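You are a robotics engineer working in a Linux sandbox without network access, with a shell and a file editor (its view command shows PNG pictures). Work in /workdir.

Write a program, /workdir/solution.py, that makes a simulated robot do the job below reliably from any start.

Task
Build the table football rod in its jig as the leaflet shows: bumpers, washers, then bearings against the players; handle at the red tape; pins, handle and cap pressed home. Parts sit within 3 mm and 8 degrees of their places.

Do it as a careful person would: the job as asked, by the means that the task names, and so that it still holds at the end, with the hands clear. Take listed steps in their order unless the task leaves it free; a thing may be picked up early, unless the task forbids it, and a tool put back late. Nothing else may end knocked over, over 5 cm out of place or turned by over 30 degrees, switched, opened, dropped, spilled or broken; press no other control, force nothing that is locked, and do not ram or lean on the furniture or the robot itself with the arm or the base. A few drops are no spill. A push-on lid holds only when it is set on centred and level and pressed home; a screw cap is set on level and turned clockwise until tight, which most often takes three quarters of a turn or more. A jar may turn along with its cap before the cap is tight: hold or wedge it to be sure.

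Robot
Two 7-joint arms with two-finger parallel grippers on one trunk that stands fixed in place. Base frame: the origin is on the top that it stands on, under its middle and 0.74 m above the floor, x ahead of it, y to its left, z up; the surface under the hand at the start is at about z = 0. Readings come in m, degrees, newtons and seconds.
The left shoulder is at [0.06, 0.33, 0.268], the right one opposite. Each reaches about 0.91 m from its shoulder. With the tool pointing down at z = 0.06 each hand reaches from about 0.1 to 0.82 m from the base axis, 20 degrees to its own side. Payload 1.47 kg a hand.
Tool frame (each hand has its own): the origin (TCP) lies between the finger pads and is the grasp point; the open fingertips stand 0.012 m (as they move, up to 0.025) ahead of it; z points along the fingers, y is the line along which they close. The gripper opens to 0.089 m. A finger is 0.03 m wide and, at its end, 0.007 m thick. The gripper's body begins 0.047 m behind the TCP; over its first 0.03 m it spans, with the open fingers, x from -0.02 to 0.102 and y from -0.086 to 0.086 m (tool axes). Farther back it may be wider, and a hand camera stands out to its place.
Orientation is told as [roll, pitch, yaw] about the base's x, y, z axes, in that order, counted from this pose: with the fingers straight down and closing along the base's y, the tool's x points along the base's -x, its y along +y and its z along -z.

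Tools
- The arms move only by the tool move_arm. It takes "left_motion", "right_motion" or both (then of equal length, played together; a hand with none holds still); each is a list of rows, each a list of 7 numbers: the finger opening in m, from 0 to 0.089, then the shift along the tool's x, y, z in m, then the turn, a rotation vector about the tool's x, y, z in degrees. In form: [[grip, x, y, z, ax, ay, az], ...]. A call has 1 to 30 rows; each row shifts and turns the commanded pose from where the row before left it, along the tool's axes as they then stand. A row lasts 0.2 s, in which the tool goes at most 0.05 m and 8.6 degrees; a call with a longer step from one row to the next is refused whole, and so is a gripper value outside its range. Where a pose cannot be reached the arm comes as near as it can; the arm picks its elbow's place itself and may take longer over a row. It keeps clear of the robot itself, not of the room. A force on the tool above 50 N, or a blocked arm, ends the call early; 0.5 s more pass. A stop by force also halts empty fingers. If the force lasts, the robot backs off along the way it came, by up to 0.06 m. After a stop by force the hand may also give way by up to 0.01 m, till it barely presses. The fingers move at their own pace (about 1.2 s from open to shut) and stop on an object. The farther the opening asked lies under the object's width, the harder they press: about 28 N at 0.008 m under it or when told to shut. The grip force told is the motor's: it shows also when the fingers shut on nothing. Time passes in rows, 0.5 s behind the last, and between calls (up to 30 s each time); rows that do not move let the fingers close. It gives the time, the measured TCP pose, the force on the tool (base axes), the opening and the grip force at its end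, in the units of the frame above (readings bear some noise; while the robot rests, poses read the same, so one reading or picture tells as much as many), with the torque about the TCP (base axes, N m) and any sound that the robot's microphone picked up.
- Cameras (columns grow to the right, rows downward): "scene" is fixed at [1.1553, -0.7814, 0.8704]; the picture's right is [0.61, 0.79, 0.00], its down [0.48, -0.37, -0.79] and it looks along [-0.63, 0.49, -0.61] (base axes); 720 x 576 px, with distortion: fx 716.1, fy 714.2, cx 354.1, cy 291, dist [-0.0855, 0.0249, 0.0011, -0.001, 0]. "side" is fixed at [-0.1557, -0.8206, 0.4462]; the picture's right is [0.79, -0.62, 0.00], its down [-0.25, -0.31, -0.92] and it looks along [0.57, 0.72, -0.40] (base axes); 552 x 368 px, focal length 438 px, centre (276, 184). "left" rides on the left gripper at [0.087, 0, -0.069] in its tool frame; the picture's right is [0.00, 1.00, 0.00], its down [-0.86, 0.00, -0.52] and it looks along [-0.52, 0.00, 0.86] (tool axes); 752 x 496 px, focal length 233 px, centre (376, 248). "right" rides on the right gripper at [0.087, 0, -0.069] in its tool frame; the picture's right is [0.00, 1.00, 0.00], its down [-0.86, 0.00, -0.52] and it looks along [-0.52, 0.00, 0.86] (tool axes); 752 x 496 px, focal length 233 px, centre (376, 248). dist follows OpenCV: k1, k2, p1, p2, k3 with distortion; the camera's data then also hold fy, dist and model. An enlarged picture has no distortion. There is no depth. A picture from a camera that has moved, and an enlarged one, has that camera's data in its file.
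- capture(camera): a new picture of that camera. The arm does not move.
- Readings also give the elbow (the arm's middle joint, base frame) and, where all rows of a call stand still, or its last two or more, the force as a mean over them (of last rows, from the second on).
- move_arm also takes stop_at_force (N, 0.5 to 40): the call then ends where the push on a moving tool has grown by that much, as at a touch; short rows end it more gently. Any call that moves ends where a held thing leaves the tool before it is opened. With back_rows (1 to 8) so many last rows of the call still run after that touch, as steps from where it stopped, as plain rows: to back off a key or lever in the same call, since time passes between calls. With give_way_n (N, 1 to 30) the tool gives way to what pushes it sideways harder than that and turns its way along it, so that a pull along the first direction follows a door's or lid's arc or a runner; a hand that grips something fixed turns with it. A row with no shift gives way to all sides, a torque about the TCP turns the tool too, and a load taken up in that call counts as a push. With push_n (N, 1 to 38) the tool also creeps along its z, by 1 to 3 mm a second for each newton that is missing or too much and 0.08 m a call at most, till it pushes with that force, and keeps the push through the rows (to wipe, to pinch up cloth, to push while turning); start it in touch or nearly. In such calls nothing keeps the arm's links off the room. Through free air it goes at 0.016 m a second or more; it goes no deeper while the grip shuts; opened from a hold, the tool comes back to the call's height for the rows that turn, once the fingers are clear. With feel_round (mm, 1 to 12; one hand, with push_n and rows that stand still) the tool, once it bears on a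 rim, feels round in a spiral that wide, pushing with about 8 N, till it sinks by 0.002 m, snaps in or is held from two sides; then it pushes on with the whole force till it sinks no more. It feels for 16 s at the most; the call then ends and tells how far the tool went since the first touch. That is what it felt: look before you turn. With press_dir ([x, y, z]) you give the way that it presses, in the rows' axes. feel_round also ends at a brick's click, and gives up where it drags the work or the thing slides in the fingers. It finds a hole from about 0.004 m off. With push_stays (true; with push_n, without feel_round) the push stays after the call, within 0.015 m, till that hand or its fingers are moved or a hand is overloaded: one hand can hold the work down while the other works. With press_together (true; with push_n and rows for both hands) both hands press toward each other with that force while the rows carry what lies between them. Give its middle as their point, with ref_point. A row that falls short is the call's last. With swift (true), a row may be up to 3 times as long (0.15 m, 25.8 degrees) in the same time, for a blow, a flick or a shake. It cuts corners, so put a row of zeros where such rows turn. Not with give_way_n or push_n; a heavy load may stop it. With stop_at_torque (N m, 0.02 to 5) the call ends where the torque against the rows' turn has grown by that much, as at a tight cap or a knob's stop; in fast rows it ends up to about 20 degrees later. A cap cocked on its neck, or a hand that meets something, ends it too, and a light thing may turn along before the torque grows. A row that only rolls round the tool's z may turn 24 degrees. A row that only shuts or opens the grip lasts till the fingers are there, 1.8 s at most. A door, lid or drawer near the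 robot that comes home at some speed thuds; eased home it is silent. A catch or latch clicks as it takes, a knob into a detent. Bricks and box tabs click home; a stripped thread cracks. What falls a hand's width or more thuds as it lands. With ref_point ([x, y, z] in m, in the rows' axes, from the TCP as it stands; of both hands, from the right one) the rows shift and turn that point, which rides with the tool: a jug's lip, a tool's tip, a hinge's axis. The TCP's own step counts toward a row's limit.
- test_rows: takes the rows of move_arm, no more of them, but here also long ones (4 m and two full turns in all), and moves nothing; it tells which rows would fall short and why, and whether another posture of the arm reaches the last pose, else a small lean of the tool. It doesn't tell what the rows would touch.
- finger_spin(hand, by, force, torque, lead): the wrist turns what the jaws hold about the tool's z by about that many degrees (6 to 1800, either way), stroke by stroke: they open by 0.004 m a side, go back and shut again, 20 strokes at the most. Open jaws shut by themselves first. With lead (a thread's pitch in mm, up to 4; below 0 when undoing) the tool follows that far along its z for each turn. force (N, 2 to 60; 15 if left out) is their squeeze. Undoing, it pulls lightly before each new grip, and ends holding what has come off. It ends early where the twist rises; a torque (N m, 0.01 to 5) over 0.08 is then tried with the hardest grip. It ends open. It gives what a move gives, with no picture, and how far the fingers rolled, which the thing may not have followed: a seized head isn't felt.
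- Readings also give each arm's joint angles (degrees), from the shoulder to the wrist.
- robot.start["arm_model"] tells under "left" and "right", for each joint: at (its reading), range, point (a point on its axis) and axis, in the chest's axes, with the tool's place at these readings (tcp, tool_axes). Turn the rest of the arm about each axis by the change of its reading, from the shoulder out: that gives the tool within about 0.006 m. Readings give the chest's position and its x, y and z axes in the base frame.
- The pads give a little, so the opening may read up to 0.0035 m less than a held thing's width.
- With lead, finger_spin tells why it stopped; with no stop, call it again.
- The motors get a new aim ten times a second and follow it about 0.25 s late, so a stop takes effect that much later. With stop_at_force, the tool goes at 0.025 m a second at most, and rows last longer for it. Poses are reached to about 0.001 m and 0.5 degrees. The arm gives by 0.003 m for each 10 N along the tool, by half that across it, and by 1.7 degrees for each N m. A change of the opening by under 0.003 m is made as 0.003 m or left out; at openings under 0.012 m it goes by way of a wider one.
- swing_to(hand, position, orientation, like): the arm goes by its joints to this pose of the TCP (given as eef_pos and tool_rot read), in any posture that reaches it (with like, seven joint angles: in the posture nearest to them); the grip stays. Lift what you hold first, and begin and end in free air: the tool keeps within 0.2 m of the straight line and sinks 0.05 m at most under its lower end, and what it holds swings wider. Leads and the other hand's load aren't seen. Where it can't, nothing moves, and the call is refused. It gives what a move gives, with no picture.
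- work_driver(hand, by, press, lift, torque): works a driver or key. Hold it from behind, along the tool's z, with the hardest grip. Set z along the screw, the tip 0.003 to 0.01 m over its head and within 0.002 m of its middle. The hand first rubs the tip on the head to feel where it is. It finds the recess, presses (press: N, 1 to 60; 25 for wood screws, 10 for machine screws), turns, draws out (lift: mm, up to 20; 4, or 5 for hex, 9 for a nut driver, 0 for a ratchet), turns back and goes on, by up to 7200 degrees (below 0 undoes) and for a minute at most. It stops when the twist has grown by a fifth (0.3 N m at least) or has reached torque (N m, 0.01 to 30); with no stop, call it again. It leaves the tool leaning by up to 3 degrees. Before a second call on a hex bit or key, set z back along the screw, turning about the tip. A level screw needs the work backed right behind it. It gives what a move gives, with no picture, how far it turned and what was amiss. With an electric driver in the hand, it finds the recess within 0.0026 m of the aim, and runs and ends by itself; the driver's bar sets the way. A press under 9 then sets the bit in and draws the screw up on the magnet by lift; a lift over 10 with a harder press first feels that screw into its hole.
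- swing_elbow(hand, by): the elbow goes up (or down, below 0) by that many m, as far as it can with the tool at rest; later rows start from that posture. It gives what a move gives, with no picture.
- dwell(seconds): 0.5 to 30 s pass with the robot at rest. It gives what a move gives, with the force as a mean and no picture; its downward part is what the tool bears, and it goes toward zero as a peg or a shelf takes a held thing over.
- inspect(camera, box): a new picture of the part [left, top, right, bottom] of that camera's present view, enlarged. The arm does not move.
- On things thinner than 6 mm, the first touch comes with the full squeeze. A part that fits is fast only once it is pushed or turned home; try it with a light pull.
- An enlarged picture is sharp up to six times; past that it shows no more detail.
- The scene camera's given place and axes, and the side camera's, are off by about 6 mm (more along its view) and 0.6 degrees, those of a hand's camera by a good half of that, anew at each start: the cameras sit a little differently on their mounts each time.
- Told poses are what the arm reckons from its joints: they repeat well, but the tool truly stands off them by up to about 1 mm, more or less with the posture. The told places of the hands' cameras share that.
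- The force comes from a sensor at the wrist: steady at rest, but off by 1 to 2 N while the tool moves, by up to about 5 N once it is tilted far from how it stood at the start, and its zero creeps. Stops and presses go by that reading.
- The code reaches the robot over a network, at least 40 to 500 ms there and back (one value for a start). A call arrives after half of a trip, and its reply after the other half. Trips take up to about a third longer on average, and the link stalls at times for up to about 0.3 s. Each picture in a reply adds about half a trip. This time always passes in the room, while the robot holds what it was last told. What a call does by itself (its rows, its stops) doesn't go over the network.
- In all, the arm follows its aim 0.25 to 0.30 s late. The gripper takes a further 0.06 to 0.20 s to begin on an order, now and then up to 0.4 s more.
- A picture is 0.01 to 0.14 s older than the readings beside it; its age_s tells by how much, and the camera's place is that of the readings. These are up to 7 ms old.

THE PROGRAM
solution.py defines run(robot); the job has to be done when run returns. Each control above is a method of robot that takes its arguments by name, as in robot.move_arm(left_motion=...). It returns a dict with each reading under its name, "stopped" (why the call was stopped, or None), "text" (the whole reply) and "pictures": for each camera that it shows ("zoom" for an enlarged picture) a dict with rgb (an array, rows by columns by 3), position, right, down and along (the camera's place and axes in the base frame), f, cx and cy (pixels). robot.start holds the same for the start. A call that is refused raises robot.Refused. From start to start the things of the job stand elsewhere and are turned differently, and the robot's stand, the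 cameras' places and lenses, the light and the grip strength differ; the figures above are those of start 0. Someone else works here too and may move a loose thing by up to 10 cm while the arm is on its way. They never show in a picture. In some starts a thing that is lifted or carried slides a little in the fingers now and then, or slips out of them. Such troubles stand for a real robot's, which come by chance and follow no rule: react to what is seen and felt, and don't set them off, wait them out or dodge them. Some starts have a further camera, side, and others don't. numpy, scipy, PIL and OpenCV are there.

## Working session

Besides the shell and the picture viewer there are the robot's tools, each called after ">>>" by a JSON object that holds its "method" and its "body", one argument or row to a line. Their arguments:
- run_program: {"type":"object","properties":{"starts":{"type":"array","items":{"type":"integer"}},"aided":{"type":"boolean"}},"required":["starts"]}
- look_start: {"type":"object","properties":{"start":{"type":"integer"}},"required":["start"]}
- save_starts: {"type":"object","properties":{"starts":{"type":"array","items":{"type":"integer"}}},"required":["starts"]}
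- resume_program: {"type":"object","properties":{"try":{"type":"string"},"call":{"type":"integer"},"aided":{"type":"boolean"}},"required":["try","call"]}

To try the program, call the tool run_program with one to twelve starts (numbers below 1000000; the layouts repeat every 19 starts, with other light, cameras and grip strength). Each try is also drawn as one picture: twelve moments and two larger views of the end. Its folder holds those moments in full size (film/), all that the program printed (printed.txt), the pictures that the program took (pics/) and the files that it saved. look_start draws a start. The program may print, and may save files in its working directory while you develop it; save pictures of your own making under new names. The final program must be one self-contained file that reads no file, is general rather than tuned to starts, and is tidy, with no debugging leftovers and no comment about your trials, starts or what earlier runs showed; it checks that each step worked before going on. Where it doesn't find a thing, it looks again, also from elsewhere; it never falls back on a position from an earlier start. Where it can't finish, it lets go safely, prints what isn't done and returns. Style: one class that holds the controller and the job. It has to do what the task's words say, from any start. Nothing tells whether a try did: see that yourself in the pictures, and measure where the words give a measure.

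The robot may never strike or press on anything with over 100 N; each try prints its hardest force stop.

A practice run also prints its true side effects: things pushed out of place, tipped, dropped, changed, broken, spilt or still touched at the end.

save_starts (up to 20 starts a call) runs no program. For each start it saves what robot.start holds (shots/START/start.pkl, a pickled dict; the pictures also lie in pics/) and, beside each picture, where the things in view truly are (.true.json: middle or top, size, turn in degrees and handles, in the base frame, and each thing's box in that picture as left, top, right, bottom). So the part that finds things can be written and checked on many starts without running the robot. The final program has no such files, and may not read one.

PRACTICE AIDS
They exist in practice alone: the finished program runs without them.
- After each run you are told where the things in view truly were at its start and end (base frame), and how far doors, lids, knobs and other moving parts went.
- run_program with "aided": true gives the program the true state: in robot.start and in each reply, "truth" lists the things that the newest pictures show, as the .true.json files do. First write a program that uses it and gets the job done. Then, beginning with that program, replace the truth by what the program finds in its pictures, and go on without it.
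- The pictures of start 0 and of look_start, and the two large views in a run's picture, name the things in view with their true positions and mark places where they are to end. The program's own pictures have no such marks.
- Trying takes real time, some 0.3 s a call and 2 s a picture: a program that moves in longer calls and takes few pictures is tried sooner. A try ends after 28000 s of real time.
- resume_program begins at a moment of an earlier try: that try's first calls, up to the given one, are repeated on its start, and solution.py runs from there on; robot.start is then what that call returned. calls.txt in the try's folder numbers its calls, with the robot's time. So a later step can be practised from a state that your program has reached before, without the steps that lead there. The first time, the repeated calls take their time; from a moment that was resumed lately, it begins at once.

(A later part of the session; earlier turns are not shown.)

View /workdir/pics/m0.png

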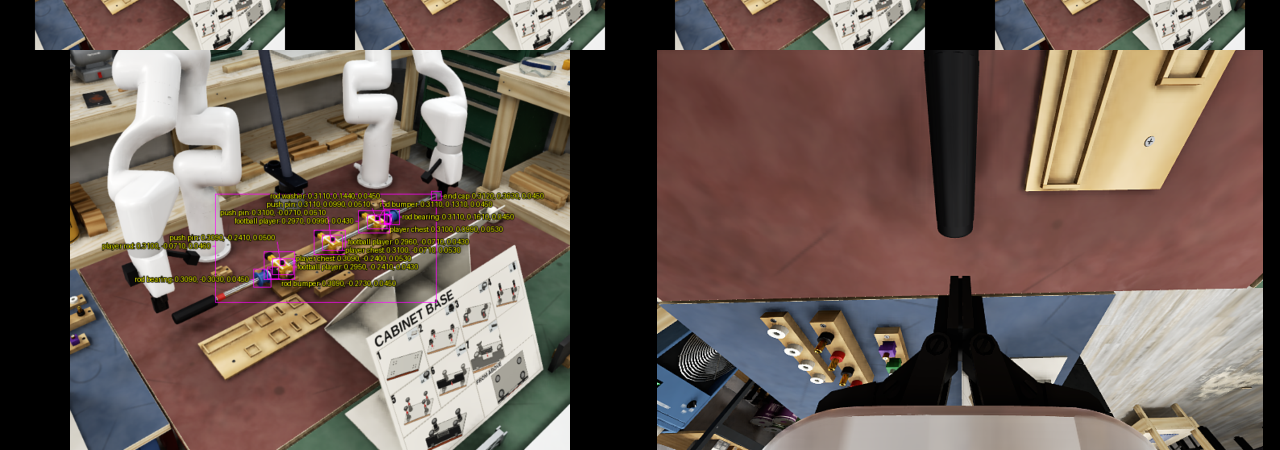

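```bash
cd /workdir && ls && wc -l src/*.py dev*.py
```

```text
__pycache__
build.sh
cal0_0.npy
cal0_1.npy
dev.py
dev_a.py
dev_collect.py
dev_r.py
ed.py
kin.py
lg.sh
lib0.py
mont.py
off.py
pics
runs
shots
solution.py
src
start0
t1.py
t2.py
t3.py
t4.py
t5.py
t6.py
t7.py
t8.py
tr.py
v.py
vw.py
  137 src/a_head.py
  156 src/b_shapes.py
  227 src/b_sight.py
  313 src/c_motion.py
  228 src/d_vision.py
  150 src/e_handling.py
  391 src/f_job.py
   30 dev.py
   67 dev_a.py
   37 dev_collect.py
   29 dev_r.py
 1765 total
```

```bash
cd /workdir && cat src/f_job.py
```

```text
    # ------------------------------------------------------------------ players, rod and chests

    def station(self, index, height):
        """The pose over one of the jig's three pockets."""
        return self.all_of("jig")[0].pose @ frame([0.0, STATIONS[index] * MM, height])

    def fitted_at(self, kind, index):
        return min((thing for thing in self.all_of(kind) if thing.fitted),
                   key=lambda thing: np.linalg.norm(spot(thing.pose) - spot(self.station(index, ROD_HEIGHT))))

    def sits(self, hand, thing, goal):
        """Whether a thing that the hand has just let go of is seen to sit at its goal."""
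        thing.pose = goal
        if not self.look_at(hand, thing, (2, 2, 0.5, 1.5, 1.5, 2), reach=0.0045):
            self.find_again(thing)
            return False
        thing.fitted = np.linalg.norm(spot(thing.pose) - spot(goal)) < 0.0028 and angle_between(thing.pose, goal) < 6.0
        return thing.fitted

    def fit_player(self, index):
        goal = self.station(index, PLAYER_FLOOR)
        hand, player, _ = self.fetch("player", goal[None])
        self.carry(hand, shifted(goal, Z * HOVER))
        self.bring(hand, shifted(goal, Z * 0.009))
        if self.feel_down(hand, goal) > 0.002:
            self.play({hand: self.still(hand, 2)}, push_n=6.0, feel_round=4.0)
        self.release(hand, 0.052)
        return self.sits(hand, player, goal)

    def groove_line(self, rod):
        """The rod's pose in the players' grooves, with its holes up and over theirs."""
        points = np.array([spot(self.fitted_at("player", index).pose) for index in range(3)])
        along = (points[2] - points[0]) * np.sign((points[2] - points[0]) @ axis(rod.pose, 0))
        return frame([*points.mean(0)[:2], ROD_HEIGHT], turn(Z, heading(along)))

    def clear_line(self):
        """Moves a loose part aside that the rod would shut in. Returns True when there is none left."""
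        rod = self.all_of("rod")[0]
        for thing in self.all_of("chest") + self.all_of("pin"):
            ways, resting = self.grasps(thing), rod.pose
            now = self.marks(thing, ways, [thing.pose], 0.005).max()
            rod.pose = self.groove_line(rod)
            later = self.marks(thing, ways, [thing.pose], 0.005).max()
            rod.pose = resting
            if later < min(0.45, 0.8 * now) and now > 0:
                plan = self.plan(thing, *self.goals(thing.kind, 1), aside=True)
                if self.pick(plan.hand, thing, plan.way):
                    self.put_down(plan.hand, plan.goal)
                return False
        return True

    def rod_grasps(self, rod, goal):
        """A grasp for each hand that suits the rod's place and its goal."""
        options = {}
        for hand in HANDS:
            end, ways = SIDE[hand] * np.sign(axis(rod.pose, 0)[1]), []
            for along, side, roll in product(np.arange(0.06, 0.39, 0.015), (0.0, 180.0), (0.0, -20.0, 20.0)):
                axes = attitude(side, 0.0, roll)
                pose = frame(X * end * along - axes[:, 2] * (tip_reach(0.015) - 0.007), axes)
                demerit = abs(roll) / 150 + abs(along - 0.24) + 0.15 * (axes[0, 0] * end < 0)
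                ways.append(SimpleNamespace(pose=pose, width=0.015, along=along, demerit=demerit))
            marks = self.marks(rod, ways, [rod.pose, goal], 0.014)[HANDS.index(hand)].min(0)
            options[hand] = list(zip(marks, ways))
        pairs = [(min(left[0], right[0]) + 0.1 * (left[0] + right[0]), left[1].pose, right[1].pose)
                 for left in options["left"] for right in options["right"] if left[1].along + right[1].along > 0.3]
        mark, *grasps = max(pairs, key=lambda pair: pair[0])
        if mark <= 0:
            raise Trouble("the rod is out of reach")
        return dict(zip(HANDS, grasps))

    def move_both(self, poses, step=0.02, rest=0, **options):
        count = max(len(self.rows(hand, [poses[hand]], step)) for hand in HANDS)
        return self.play({hand: self.rows(hand, [poses[hand]], step, count) + self.still(hand, rest) for hand in HANDS},
                         **options)

    def shift_both(self, offset, **options):
        return self.move_both({hand: shifted(self.aim[hand], offset) for hand in HANDS}, **options)

    def grip_both(self, opening):
        self.opening = {hand: opening for hand in HANDS}
        self.play({hand: self.still(hand) for hand in HANDS})

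    def measure_rod(self, rod, points):
        """Corrects the rod's place along its axis and its roll by its tape and holes."""
        views = []
        for point in points:
            hand = self.visit(point, 0.17, (90.0, 270.0), (15.0, 0.0, 30.0))
            views.append(self.snap(hand, point, 0.13))
            for player in self.all_of("player"):
                if np.linalg.norm(spot(player.pose) - point) < 0.03:
                    self.measure(views[-1], player, (1.5, 1.5, 0.2, 0.5, 0.5, 1.5), reach=0.003)
        if rod.fitted:
            line = self.groove_line(rod)
            rod.pose = shifted(line, axis(line, 0) * ((spot(rod.pose) - spot(line)) @ axis(line, 0)))
        results = []
        for roll, slide in product((0.0, -20.0, 20.0), (0.0, -0.004, 0.004)):
            pose = rod.pose @ frame(X * slide, turn(X, roll))
            scenery = self.pieces([rod]) + [(pose, part) for part in DRAWINGS["rod"] if part.solid]
            spread = (3, 0.2, 0.2, 10, 0, 0.05) if rod.fitted else (3, 0.7, 0.2, 10, 0, 0.1)
            results.append(fit(views, "markings", pose, spread, scenery, level_axes(pose)))
        pose, mark = max(results, key=lambda result: result[1])
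        if mark > FAIR:
            rod.pose = pose
        return mark > FAIR

    def lay_rod(self):
        rod = self.all_of("rod")[0]
        if not rod.fitted and not self.measure_rod(rod, placed(rod.pose, [X * -0.355, X * -0.17, X * 0.17])):
            self.find_again(rod)
            return False
        goal = self.groove_line(rod)
        grasps = self.rod_grasps(rod, goal)
        for hand in HANDS:
            self.park(hand)
        self.grip_both(0.029)
        for hand in HANDS:
            self.travel(hand, shifted(rod.pose @ grasps[hand], Z * HOVER))
        for hand in HANDS:
            self.settle(hand, shifted(rod.pose @ grasps[hand], Z * 0.02))
            self.shift(hand, -Z * 0.02, step=0.005, stop_at_force=6.0)
            self.settle(hand, rod.pose @ grasps[hand])
        self.grip_both(0.007)
        self.held = {hand: (rod, grasps[hand]) for hand in HANDS}
        height = ROD_HEIGHT + (0.008 if rod.fitted else 0.034)
        self.shift_both(Z * (height - spot(rod.pose)[2]), step=0.01)
        self.move_both({hand: shifted(goal, Z * (height - ROD_HEIGHT)) @ grasps[hand] for hand in HANDS}, step=0.015)
        self.shift_both(Z * (ROD_HEIGHT + 0.008 - height), step=0.01, rest=2)
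        for _ in range(3):
            self.shift_both(np.mean([spot(goal) - spot(self.held_pose(hand)) for hand in HANDS], 0) * [0.6, 0.6, 0.0])
        self.shift_both(-Z * 0.010, step=0.001, rest=1, stop_at_force=3.0)
        self.held = {hand: None for hand in HANDS}
        self.grip_both(0.029)
        self.shift_both(Z * HOVER)
        rod.pose, rod.fitted = goal, True
        if not self.measure_rod(rod, [spot(self.station(index, ROD_HEIGHT)) for index in (2, 1, 0)]):
            return False
        goal = self.groove_line(rod)
        return np.linalg.norm(spot(rod.pose) - spot(goal)) < 0.0008 and angle_between(rod.pose, goal) < 5.0

    def hole(self, index):
        """The place of the rod's hole at a station, on its axis."""
        holes = placed(self.all_of("rod")[0].pose, np.outer(STATIONS, X) * MM)
        return holes[np.linalg.norm(holes - spot(self.station(index, ROD_HEIGHT)), axis=1).argmin()]

    def goals(self, kind, index):
        """The poses in which a chest or a pin is held at a station, and the things that it may touch there."""
        if kind == "chest":
            goal = frame([*self.hole(index)[:2], ROD_HEIGHT], self.station(index, 0.0)[:3, :3])
            return goal[None], self.all_of("rod") + self.all_of("player")
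        upright = turn(Z, np.arange(0.0, 360.0, 15.0)) @ turn(Y, 90.0)
        return frame([*self.hole(index)[:2], CHEST_TOP + 0.028], upright), ()

    def fit_chest(self, index):
        hand, chest, goal = self.fetch("chest", *self.goals("chest", index))
        self.carry(hand, shifted(goal, Z * HOVER))
        for toward_head in (0.0015, 0.003, 0.0):
            self.bring(hand, shifted(goal, Z * 0.014 + axis(goal, 0) * toward_head))
            if self.feel_down(hand, shifted(goal, Z * 0.0055)) < 0.0:
                self.shift(hand, (spot(goal) - spot(self.held_pose(hand))) * [1, 1, 0], rest=1)
                if self.feel_down(hand, goal) < 0.0015:
                    break
        self.release(hand, 0.04)
        return self.sits(hand, chest, goal)

    # ------------------------------------------------------------------ pins

    def set_pin(self, index):
        """Takes a pin and starts it in the holes of a chest and the rod. Returns it, or None if it did not go in."""
        chest = self.fitted_at("chest", index)
        hand, pin, goal = self.fetch("pin", *self.goals("pin", index))
        self.look_in_hand(hand)
        height = CHEST_TOP + DRAWINGS["pin"][1].high[0]
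        ahead = unit(axis(goal @ self.held[hand][1], 2) * [1, 1, 0])
        along = axis(self.all_of("rod")[0].pose, 0)

        def depth():
            return height - spot(self.held_pose(hand))[2]

        for forward, sideways in PECKS[:5]:
            over = frame([*spot(chest.pose)[:2], height + 0.04], goal[:3, :3])
            view = self.carry(hand, over, spot(chest.pose) + Z * 0.014)
            self.measure(view, chest, (1.5, 3, 0.3, 0.5, 0.5, 1.0), reach=0.012)
            touching = frame([*placed(chest.pose, Z * 0.014)[:2], height], goal[:3, :3])
            self.bring(hand, shifted(touching, Z * 0.006 + (ahead * forward + np.cross(Z, ahead) * sideways) * MM))
            self.feel_down(hand, shifted(touching, -Z * 0.012))
            for slide in (0.0, 0.0012, -0.0012, 0.0024, -0.0024):
                if 0.004 < depth() < 0.008:
                    self.shift(hand, Z * 0.002)
                    self.shift(hand, along * (slide + (self.hole(index) - spot(self.held_pose(hand))) @ along), step=0.003)
                    self.feel_down(hand, shifted(touching, -Z * 0.012))
            if depth() >= 0.008:
                self.shift(hand, -Z * (0.018 - depth()), step=0.001, stop_at_force=10.0)
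                self.release(hand, 0.024, -axis(self.aim[hand], 2) * 0.04)
                self.shift(hand, Z * 0.05)
                pin.pose = frame(spot(pin.pose), goal[:3, :3])
                return pin
            self.shift(hand, Z * (depth() + 0.02), step=0.005)
        self.put_down(hand, self.plan_down(hand))
        return None

    def plan_down(self, hand):
        """The best open place for the thing that a hand holds."""
        thing, grasp = self.held[hand]
        places = self.open_places(thing)
        return places[self.rate(hand, places @ grasp, self.opening[hand] + 0.02).argmax()]

    def press(self, hand, direction, way, force=PRESS):
        """Pushes on in short steps till the force is reached or the tool has gone so far."""
        start, zero = spot(self.pose(hand)), self.force(hand)
        for _ in range(40):
            missing = force - (zero - self.force(hand)) @ direction
            if missing < 1.0 or (spot(self.pose(hand)) - start) @ direction > way:
                break
            if not self.shift(hand, direction * np.clip(missing * GIVE / 2, 0.0007, 0.004), step=0.002):
                break

    def fit_pin(self, index):
        """Starts a pin, unless one stands in this chest already, and presses it home with the shut fingers."""
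        standing = [pin for pin in self.all_of("pin") if np.linalg.norm(spot(pin.pose) - self.hole(index)) < 0.045
                    and axis(pin.pose, 0)[2] < -0.9]
        pin = standing[0] if standing else self.set_pin(index)
        if pin is None:
            return False
        home = frame([*spot(pin.pose)[:2], CHEST_TOP + 0.004], pin.pose[:3, :3])
        tools = frame(spot(home) + Z * (0.004 + tip_reach(0.0)), np.array([attitude(yaw) for yaw in range(0, 360, 45)]))
        hand, tool = self.handiest([tools, shifted(tools, Z * HOVER)], 0.0, [pin])

        def proud():
            return spot(self.pose(hand))[2] - spot(tool)[2]

        self.set_grip(hand, 0.0)
        self.travel(hand, shifted(tool, Z * HOVER))
        self.settle(hand, shifted(tool, Z * 0.028))
        self.shift(hand, -Z * 0.034, step=0.002, stop_at_force=4.0)
        self.press(hand, -Z, proud() + 0.004)
        pin.pose = shifted(home, Z * proud())
        self.shift(hand, Z * HOVER)
        self.set_grip(hand, 0.04)
        if spot(pin.pose)[2] < spot(home)[2] - 0.003 or not self.look_at(hand, pin, (2, 2, 0.3, 0, 0, 0), reach=0.006):
            self.find_again(pin)
            return False
        pin.fitted = spot(pin.pose)[2] < spot(home)[2] + 0.002
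        return pin.fitted

    def handiest(self, stages, opening, skip):
        """The hand, and the first pose of the series, that suit best all along; the other hand is parked."""
        options = []
        for hand in HANDS:
            effort = np.abs(self.postures(hand, stages[0])[0] - self.joints(hand)).max(1)
            reach = np.linalg.norm(spot(stages[0]) - self.shoulder[hand], axis=1)
            marks = np.min([self.rate(hand, poses, opening, skip) for poses in stages], 0) - effort / 1000 - reach
            options.append((marks.max(), hand, stages[0][marks.argmax()]))
        _, hand, pose = max(options, key=lambda option: option[0])
        self.park(OTHER[hand])
        return hand, pose

    # ------------------------------------------------------------------ parts that go over the rod's ends

    def on_rod(self, end, distance):
        """The pose on the rod's axis at a distance toward an end, with x inward and z up."""
        rod = self.all_of("rod")[0].pose
        return frame(placed(rod, X * end * distance), turn(Z, heading(-end * axis(rod, 0))))

    def along_rod(self, end, pose):
        return end * placed(inverse(self.all_of("rod")[0].pose), spot(pose))[0]

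    def thread(self, kind, end):
        """Takes a part and sets it onto an end of the rod. Returns the part, or None if it did not go on."""
        rod, half = self.all_of("rod")[0], max(part.high[0] for part in DRAWINGS[kind])
        rolls = frame(axes=turn(X, np.array([0.0, -20.0, 20.0])))
        before = rod.pose
        hand, thing, goal = self.fetch(kind, self.on_rod(end, ROD_END + half + 0.004) @ rolls, [rod])
        view = self.carry(hand, shifted(goal, Z * HOVER), placed(rod.pose, X * end * (ROD_END - 0.03)))
        self.measure_end(view, rod)
        goal = rod.pose @ inverse(before) @ goal
        inward = axis(goal, 0) * np.sign(axis(goal, 0) @ axis(self.on_rod(end, 0.0), 0))
        self.bring(hand, shifted(goal, Z * 0.025 - inward * 0.004))

        def depth():
            return ROD_END + half - self.along_rod(end, self.held_pose(hand))

        for up, aside in PECKS:
            self.bring(hand, shifted(goal, (np.cross(Z, inward) * aside + Z * up) * MM))
            self.shift(hand, inward * 0.016, step=0.001, stop_at_force=6.0)
            if depth() > 0.007:
                break
            self.shift(hand, -inward * (depth() + 0.004), step=0.004)
        else:
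            self.shift(hand, Z * HOVER)
            self.put_down(hand, self.plan_down(hand))
            thing.pose = turned_about(thing.pose, spot(thing.pose), 180.0)
            return None
        self.shift(hand, inward * (THREAD[kind] - depth()), step=0.003, stop_at_force=6.0)
        self.release(hand, self.width(hand) + 0.012)
        thing.pose = self.on_rod(end, self.along_rod(end, thing.pose))
        return thing

    def measure_end(self, view, rod):
        """Corrects the rod's pose, within the play of the pockets, by the bright band on one of its ends."""
        pose, mark = fit([view], "gleam", rod.pose, (0, 0.5, 0, 0, 0, 0.25), self.in_the_way(rod), level_axes(rod.pose), 0.004)
        if mark > FAIR:
            rod.pose = pose

    def push_home(self, thing, end):
        """Pushes a part along the rod with the fingers' edges. Returns how far short of its seat it stays."""
        half = max(part.high[0] for part in DRAWINGS[thing.kind])
        opening = 0.0 if thing.kind in ("cap", "handle") else 0.021
        first, last = self.along_rod(end, thing.pose) + half + FINGER_EDGE + 0.008, SEATS[thing.kind] + half + FINGER_EDGE
        forks = frame(Z * (tip_reach(opening) - 0.009), np.array([attitude(0.0), attitude(180.0)]))
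        stages = [self.on_rod(end, distance) @ forks for distance in (first, (first + last) / 2, last + 0.01)]
        hand, tool = self.handiest(stages, opening, [thing] + self.all_of("rod"))
        inward = axis(self.on_rod(end, 0.0), 0)

        def short():
            return self.along_rod(end, self.pose(hand)) - last

        self.set_grip(hand, max(opening, 0.0))
        self.travel(hand, shifted(tool, Z * HOVER))
        self.settle(hand, shifted(tool, Z * 0.025))
        self.shift(hand, -Z * 0.025, step=0.005, stop_at_force=5.0)
        self.settle(hand, tool)
        if short() > 0.012:
            self.shift(hand, inward * (short() - 0.008), step=0.01, stop_at_force=5.0)
        self.shift(hand, inward * (short() + 0.004), step=0.001, stop_at_force=5.0)
        if thing.kind in ("cap", "handle"):
            self.press(hand, inward, short() + 0.012)
        left = short()
        thing.pose = self.on_rod(end, SEATS[thing.kind] + max(left, 0.0))
        self.move(hand, shifted(self.pose(hand), -inward * 0.005), step=0.005)
        self.shift(hand, Z * HOVER)
        return hand, left

    def fit_on_end(self, kind, end):
        on = [thing for thing in self.all_of(kind) if not thing.fitted
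              and np.linalg.norm(placed(inverse(self.all_of("rod")[0].pose), spot(thing.pose))[1:]) < 0.005]
        thing = on[0] if on else self.thread(kind, end)
        if thing is None:
            return False
        hand, left = self.push_home(thing, end)
        self.set_grip(hand, 0.05)
        if not self.look_at(hand, thing, (3, 0.5, 0.3, 0, 0.5, 0.5)):
            self.find_again(thing)
            return False
        thing.fitted = left < 0.0025 and self.along_rod(end, thing.pose) - SEATS[kind] < 0.005
        return thing.fitted

    # ------------------------------------------------------------------ the job

    def steps(self):
        """The leaflet's steps: what each is called, its method and the method's arguments."""
        steps = [(f"player {index + 1}", self.fit_player, index) for index in range(3)]
        steps += [("room for the rod", self.clear_line), ("rod", self.lay_rod)]
        steps += [(f"chest {index + 1}", self.fit_chest, index) for index in range(3)]
        steps += [(f"pin {index + 1}", self.fit_pin, index) for index in range(3)]
        steps += [(f"{kind} at the {name} end", self.fit_on_end, kind, end) for kind in ("bumper", "washer", "bearing")
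                  for name, end in (("handle", -1), ("cap", 1))]
        return steps + [("cap", self.fit_on_end, "cap", 1), ("handle", self.fit_on_end, "handle", -1)]

    def insist(self, name, step, *arguments):
        """Does a step, and does it again where its check fails or its part gets lost."""
        for _ in range(6):
            try:
                if step(*arguments):
                    return
            except Lost as lost:
                self.let_go()
                self.find_again(lost.args[0])
        raise Trouble(f"{name} did not pass its check")

    def let_go(self):
        """Sets down what the hands hold and lifts them clear."""
        for hand in HANDS:
            if self.held[hand]:
                self.shift(hand, -Z * spot(self.pose(hand))[2], step=0.005, stop_at_force=3.0)
        for hand in HANDS:
            if self.held[hand] or spot(self.pose(hand))[2] < 0.12:
                self.release(hand, min(MAX_OPENING, self.width(hand) + 0.014))

    def build(self):
        steps = self.steps()
        try:
            self.take_stock()
            while steps:
                self.insist(*steps[0])
                steps.pop(0)
        except (Trouble, Lost, self.robot.Refused) as trouble:
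            print(f"Stopped: {trouble}. Not done: " + ", ".join(step[0] for step in steps))
            self.let_go()
        for hand in HANDS:
            self.park(hand)
```

```bash
cd /workdir && cat src/a_head.py src/b_shapes.py
```

```text
"""Builds the table football rod in its jig with two arms and their hand cameras."""

from itertools import product
from types import SimpleNamespace

import cv2
import numpy as np
from scipy.optimize import least_squares
from scipy.spatial import ConvexHull
from scipy.spatial.transform import Rotation

HANDS = ("left", "right")
SIDE = {"left": 1.0, "right": -1.0}
OTHER = {"left": "right", "right": "left"}
X, Y, Z = np.eye(3)
MM = 0.001
MAX_OPENING = 0.089


def unit(vector):
    return np.asarray(vector, float) / np.linalg.norm(vector)


def turn(axis, degrees):
    return Rotation.from_rotvec(np.multiply.outer(degrees, unit(axis)), degrees=True).as_matrix()


def heading(vector):
    return np.degrees(np.arctan2(vector[..., 1], vector[..., 0]))


def wrap(degrees, period=360.0):
    return (degrees + period / 2) % period - period / 2


def attitude(yaw, pitch=0.0, roll=0.0):
    """Tool axes as columns. A positive pitch raises the camera's side of the hand."""
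    return turn(Z, yaw) @ turn(Y, pitch) @ turn(X, roll) @ np.diag([-1.0, 1.0, -1.0])


def frame(position=(0.0, 0.0, 0.0), axes=np.eye(3)):
    """A pose, or a stack of them, as 4 by 4 matrices."""
    position = np.asarray(position, float)
    pose = np.zeros(np.broadcast_shapes(position.shape[:-1], axes.shape[:-2]) + (4, 4))
    pose[..., :3, :3], pose[..., :3, 3], pose[..., 3, 3] = axes, position, 1.0
    return pose


def spot(pose):
    return pose[..., :3, 3]


def axis(pose, index):
    return pose[..., :3, index]


def placed(pose, points):
    """Points of a frame, told in the frame that its pose is told in."""
    return np.asarray(points, float) @ np.swapaxes(pose[..., :3, :3], -1, -2) + (
        spot(pose)[..., None, :] if pose.ndim > 2 else spot(pose))


def inverse(pose):
    return np.linalg.inv(pose)


def shifted(pose, offset):
    return frame(offset) @ pose


def turned_about(pose, point, degrees, direction=Z):
    return frame(point, turn(direction, degrees)) @ shifted(pose, -np.asarray(point))


def level_axes(pose):
    return turn(Z, heading(axis(pose, 0)))


def angle_between(first, second):
    return float(np.degrees(np.linalg.norm(Rotation.from_matrix(first[:3, :3].T @ second[:3, :3]).as_rotvec())))


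def tip_reach(opening):
    """How far the fingertips stand ahead of the TCP at this opening."""
    return float(np.interp(opening, [0.0, 0.016, 0.032, 0.045, 0.06, 0.089],
                           [0.0241, 0.0249, 0.0246, 0.0235, 0.021, 0.0122]))


def lattice(low, high, spacing):
    """Points on the faces of a box."""
    lines = [np.linspace(a, b, int(np.ceil(abs(b - a) / spacing)) + 1) for a, b in zip(low, high)]
    points = np.stack(np.meshgrid(*lines), -1).reshape(-1, 3)
    return points[(np.isclose(points, low) | np.isclose(points, high)).any(1)]


def hand_cloud(opening):
    """Points on the gripper in the tool frame, and the room that each of them needs."""
    half, tip = opening / 2 / MM, tip_reach(opening) / MM
    finger = [((-11, half, tip - 4), (11, half + 7, tip), 5, 0),
              ((-15, half, tip - 34), (15, half + 7, tip - 4), 8, 0),
              ((-9, half + 7, tip - 42), (9, half + 13.5, tip - 8), 9, 0),
              ((-14, half + 4, tip - 58), (14, half + 22, tip - 42), 14, 2),
              ((-16, 10, -47), (16, 52 + half * 0.6, tip - 58), 20, 3),
              ((-22, 10, -77), (30, 66 + half * 0.45, -47), 26, 4),
              ((30, 12, -100), (102, 46, -50), 25, 4),
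              ((-43, 12, -150), (43, 45, -64), 29, 4)]
    points = [lattice(low, high, spacing) for low, high, spacing, _ in finger]
    room = np.concatenate([np.full(len(part), row[3]) for part, row in zip(points, finger)])
    points = np.concatenate(points)
    return np.concatenate([points, points * [1, -1, 1]]) * MM, np.tile(room, 2) * MM


def project(view, points):
    local = (np.asarray(points, float) - spot(view.pose)) @ view.pose[:3, :3]
    return view.centre + view.f * local[..., :2] / np.maximum(local[..., 2:], 1e-4)


def sight(view, pixels):
    flat = (np.asarray(pixels, float) - view.centre) / view.f
    return np.concatenate([flat, np.ones_like(flat[..., :1])], -1) @ view.pose[:3, :3].T


def on_plane(view, pixels, origin, normal=Z):
    """Where the lines of sight meet a plane."""
    rays, eye = sight(view, pixels), spot(view.pose)
    return eye + rays * (((origin - eye) @ normal) / (rays @ normal))[..., None]


def twist(values):
    """The pose that a shift and a rotation vector stand for."""
    return frame(values[:3], Rotation.from_rotvec(values[3:]).as_matrix())


def told_pose(picture):
    axes = np.column_stack([picture["right"], picture["down"], picture["along"]])
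    return frame(picture["position"], Rotation.from_matrix(axes).as_matrix())


def piece(colour, corners, solid=True):
    """A convex piece of a drawing, from its corners in mm. Markings are not solid."""
    corners = np.array(corners, float) * MM
    return SimpleNamespace(colour=colour, corners=corners, solid=solid, low=corners.min(0), high=corners.max(0),
                           planes=np.unique(ConvexHull(corners).equations.round(7), axis=0))


def block(colour, x, y, z, solid=True):
    x, y, z = [(-side, side) if np.isscalar(side) else side for side in (x, y, z)]
    return piece(colour, [(a, b, c) for a in x for b in y for c in z], solid)


def gap_to(pose, part, point):
    """From the box round a piece to a point, in the piece's axes."""
    local = (point - spot(pose)) @ pose[:3, :3]
    return local - np.clip(local, part.low, part.high)


def circle(radius, count=28):
    angles = np.linspace(0.0, 2 * np.pi, count, endpoint=False)
    return radius * np.column_stack([np.cos(angles), np.sin(angles)])


def turned(colour, profile, z=0.0, y=0.0, solid=True):
    """A piece that is round about x, from pairs of x and radius."""
    return piece(colour, [(x, y + a, z + b) for x, radius in profile for a, b in circle(radius)], solid)


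def dot(colour, x, y, z, radius):
    return piece(colour, [(x + a, y + b, z + c) for a, b in circle(radius, 20) for c in (-0.1, 0.1)], False)


def jaws(profile):
    """The two halves of a V block, from pairs of x and z."""
    return [piece("yellow", [(sign * x, y, z) for x, z in profile for y in (-19.8, 19.8)]) for sign in (-1, 1)]


def extent(kind):
    """The middle of a thing in its own frame, and the radius round it."""
    corners = np.concatenate([part.corners for part in DRAWINGS[kind]])
    middle = (corners.min(0) + corners.max(0)) / 2
    return middle, float(np.linalg.norm(corners - middle, axis=1).max())


# The kit. Players and chests have their origin under the pin hole and x toward the head; round parts
# have x along their axis, toward the pin's point and toward the mouth of the cap and of the handle.
STATIONS = (-170, 0, 170)
SCREWS = np.array([(x, y, 12.0) for x in (-62.0, 38.0) for y in (-85.0, 85.0)]) * MM
NESTS = [(kind, x, y, wide, long) for x in (-34, 34)
         for kind, y, wide, long in (("bumper", 117, 17, 15), ("washer", 69, 18.5, 6.5), ("bearing", 21, 23.5, 18))]
NESTS += [("cap", 34, -52, 15, 15), ("handle", -34, -80, 19, 59)]
MARKINGS = [turned("red", [(-365, 8.1), (-345, 8.1)], solid=False)] + [dot("black", x, 0, 8, 2.6) for x in STATIONS]
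DRAWINGS = {
    "player": [block("yellow", 20, 15, (0, 6.5)), *jaws([(4.6, 6.5), (4.6, 9.3), (10.2, 15), (20, 15), (20, 6.5)]),
               dot("black", 0, 0, 6.5, 2.8), block("white", (-35.4, -20.7), 12.5, (8, 23.6)),
               block("yellow", (-58.8, -35.4), 8.4, (11, 20)), block("black", (-72.3, -58.8), 10.6, (9.5, 22)),
               turned("skin", [(24, 6), (30, 10), (37.6, 10.2)], 15.5),
               turned("hair", [(37.6, 10.5), (42.5, 9), (46.2, 4)], 15.5)],
    "chest": [*jaws([(4.6, 8), (4.6, 5.6), (10.2, 0), (19.8, 0), (19.8, 8)]), block("yellow", 19.8, 14.8, (8, 13.7)),
              dot("black", 0, 0, 13.7, 2.9), block("white", 18.8, (8, 12), (13.6, 13.8), False),
              block("white", 18.8, (-12, -8), (13.6, 13.8), False)],
    "pin": [turned("black", [(-4, 5.3), (-3.2, 6), (4, 6)]), turned("steel", [(4, 2.15), (31.3, 2.15), (33, 1)])],
    "bumper": [turned("black", [(-11, 13), (11, 13)])],
    "washer": [turned("white", [(-2.5, 14.5), (2.5, 14.5)])],
    "bearing": [turned("blue", [(-14, 19.6), (-10.8, 19.6)]), turned("blue", [(-10.8, 14), (10.8, 14)]),
                turned("blue", [(10.8, 19.6), (14, 19.6)])],
    "cap": [turned("grey", [(-10.8, 11.1), (10.8, 11.1)])],
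    "handle": [turned("black", [(-54.5, 14.8), (54.5, 14.8)])],
    "rod": [turned("steel", [(x, 7.9), (x + 110, 7.9)]) for x in range(-440, 440, 110)] + MARKINGS,
    "markings": MARKINGS,
    "gleam": [turned("steel", [(x, 6.4), (x + 55, 6.4)]) for x in range(-440, 440, 55)],
    "rest": [block("wood", 15, 25, (0, 14))] + [block("wood", x, 10, (14, 26)) for x in ((-15, -9), (9, 15))],
    "jig": [block("wood", (-73, 60), 215, (0, 12))]
           + [block("wood", 24, (y - 19, y + 19), (12, 30)) for y in STATIONS]
           + [block("wood", (51, 59), (y - 10, y + 10), (12, 47)) for y in STATIONS],
    "screw": [dot("screw", 0, 0, 0, 4)],
    "tray": [block("wood", 66, 142, (0, 6))]
            + [block("wood", (x - wide, x + wide), (y - long, y + long), (6, 11)) for _, x, y, wide, long in NESTS],
    "pin block": [block("wood", 14, 60, (0, 25))],
    "dish": [block("white", 35, 35, (0, 25)), block("white", 12, 12, (25, 38))],
    "leaflet": [piece("white", [(x, y, z) for x, z in ((0, 0), (148, 264), (148, 0)) for y in (-210, 210)])],
}
COLOURS = {"table": (112, 74, 68), "wood": (187, 152, 95), "yellow": (215, 180, 45), "white": (225, 225, 225),
           "black": (24, 21, 21), "blue": (50, 90, 170), "grey": (130, 130, 133), "steel": (150, 145, 145),
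           "screw": (150, 150, 155), "skin": (225, 175, 140), "hair": (55, 38, 32), "red": (200, 40, 35)}

# How many of each there are, the mark of a sure match, and the patch that gives one away: its colours,
# its size and its place on the thing (mm).
KIT = {kind: SimpleNamespace(count=count, sure=sure, colours=colours.split(), size=size, patch=patch)
       for kind, count, sure, colours, size, patch in (
           ("jig", 1, 0.4, "wood", (133, 430), (-6.5, 0, 12)),
           ("leaflet", 1, 0.5, "white", (30, 400), (15, 0, 20)),
           ("tray", 1, 0.4, "wood", (132, 284), (0, 0, 6)),
           ("rod", 1, 0.4, "red", (14, 18), (-355, 0, 0)),
           ("player", 3, 0.36, "yellow wood", (34, 34), (0, 0, 10)),
           ("chest", 3, 0.36, "yellow wood white", (38, 38), (0, 0, 10)),
           ("pin block", 1, 0.4, "wood", (28, 120), (0, 0, 25)),
           ("rest", 2, 0.45, "wood", (30, 50), (0, 0, 14)),
           ("dish", 1, 0.25, "white grey", (66, 66), (0, 0, 20)),
           ("bearing", 2, 0.45, "blue", (28, 28), (0, 0, 0)),
           ("handle", 1, 0.5, "black", (100, 100), (0, 0, 0)),
           ("bumper", 2, 0.6, "black", (22, 22), (0, 0, 0)),
           ("washer", 2, 0.55, "white", (14, 14), (0, 0, 0)),
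           ("cap", 1, 0.42, "grey", (18, 18), (0, 0, 0)),
           ("pin", 3, 0.58, "black", (9, 9), (0, 0, 0)))}
FIXTURES = ("jig", "leaflet", "tray", "pin block", "rest", "dish")
IN_TRAY = ("bumper", "washer", "bearing", "cap", "handle")

# For the larger things, the turns that are tried (to either side, and their step) and the shifts (m).
SWEEPS = {"jig": (12.0, 1.5, 0.02), "leaflet": (9.0, 3.0, 0.08), "tray": (12.0, 2.0, 0.02), "rod": (6.0, 0.5, 0.006),
          "pin block": (12.0, 4.0, 0.012), "rest": (6.0, 6.0, 0.01), "dish": (45.0, 10.0, 0.01),
          "handle": (180.0, 10.0, 0.02)}

# How the parts lie when they are the right way up.
LIES = {kind: frame() for kind in KIT}
LIES.update({kind: frame(Z * DRAWINGS[kind][0].high[2], turn(Z, -90.0 if kind == "cap" else 90.0)) for kind in IN_TRAY},
            pin=frame(Z * 0.0065, turn(Y, 8.0)), rod=frame(Z * 0.022, turn(Z, 90.0)))

# Ways to take a part that lies with its x level: the closing line's turn from its y, its width there,
# the height of the gripped spot, how far the tips pass it, the least height of the tips over the
# table (all mm), the hand's pitches, how far off the pad's middle the spot may be, and a demerit.
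# A part sits exactly in the jaws only in the way without demerit; the others serve to fetch it out.
LEANS = (0, -15, 15, -30, 30)
GRIPS = {
    "player": [(0, 40, 10, 7, 1.5, LEANS, 0, 0.0)],
    "chest": [(0, 30, 12, 3.2, 8.8, (0,), 0, 0.0), (0, 40, 5, 4, 1, LEANS, 8, 0.1), (90, 40, 7, 5, 1, LEANS, 8, 0.1)],
    "pin": [(0, 12, 0, 5, 0.8, (-8, 0, -15), 0, 0.0), (0, 12, 0, 3.5, 0.8, LEANS, 8, 0.1),
            (25, 12, 0, 4, 0.8, LEANS, 8, 0.2), (-25, 12, 0, 4, 0.8, LEANS, 8, 0.2),
            (90, 8.4, 4.4, 1.8, 8.8, (0, -10, 10, -20, 20), 9, 0.3)],
    "bumper": [(0, 26, 0, 6, 1.5, LEANS, 0, 0.0)],
    "washer": [(0, 29, 0, 7, 1.5, LEANS, 0, 0.0)],
    "bearing": [(0, 39, 0, 9, 1.5, LEANS, 0, 0.0)],
    "cap": [(0, 22, 0, 5, 1.5, LEANS, 0, 0.0)],
    "handle": [(0, 30, 0, 7, 1.5, LEANS, 0, 0.0)],
}
SQUEEZE = {"bumper": 0.003}
HOVER = 0.05

FAIR = 0.2

# Places in the jig and on the rod (m): heights over the table, and distances from the rod's middle.
PLAYER_FLOOR, ROD_HEIGHT, CHEST_TOP = 0.030, 0.0455, 0.060
ROD_END = 0.440
SEATS = {"bumper": 0.201, "washer": 0.2145, "bearing": 0.231, "cap": 0.435, "handle": 0.425}
THREAD = {"bumper": 0.026, "washer": 0.02, "bearing": 0.03, "cap": 0.013, "handle": 0.066}
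FINGER_EDGE = 0.015
FINGERTIP = ((-0.015, 0.004), (-0.011, 0.0), (0.011, 0.0), (0.015, 0.004))
PRESS = 32.0
GIVE = 0.0003
PECKS = ((0, 0), (1.3, 0), (-1.3, 0), (0, 1.3), (0, -1.3), (2.6, 0), (-2.6, 0), (1.3, 1.3), (-1.3, -1.3), (1.3, -1.3),
         (-1.3, 1.3))

# Where the hands stand to look over the table: how far ahead, how far to their sides, and their pitch.
STANDS = ((0.42, 0.25, 12.0), (0.28, 0.18, 0.0))
OTHER_STANDS = ((0.34, 0.14, 12.0), (0.42, 0.42, 12.0), (0.26, 0.34, 0.0))
```

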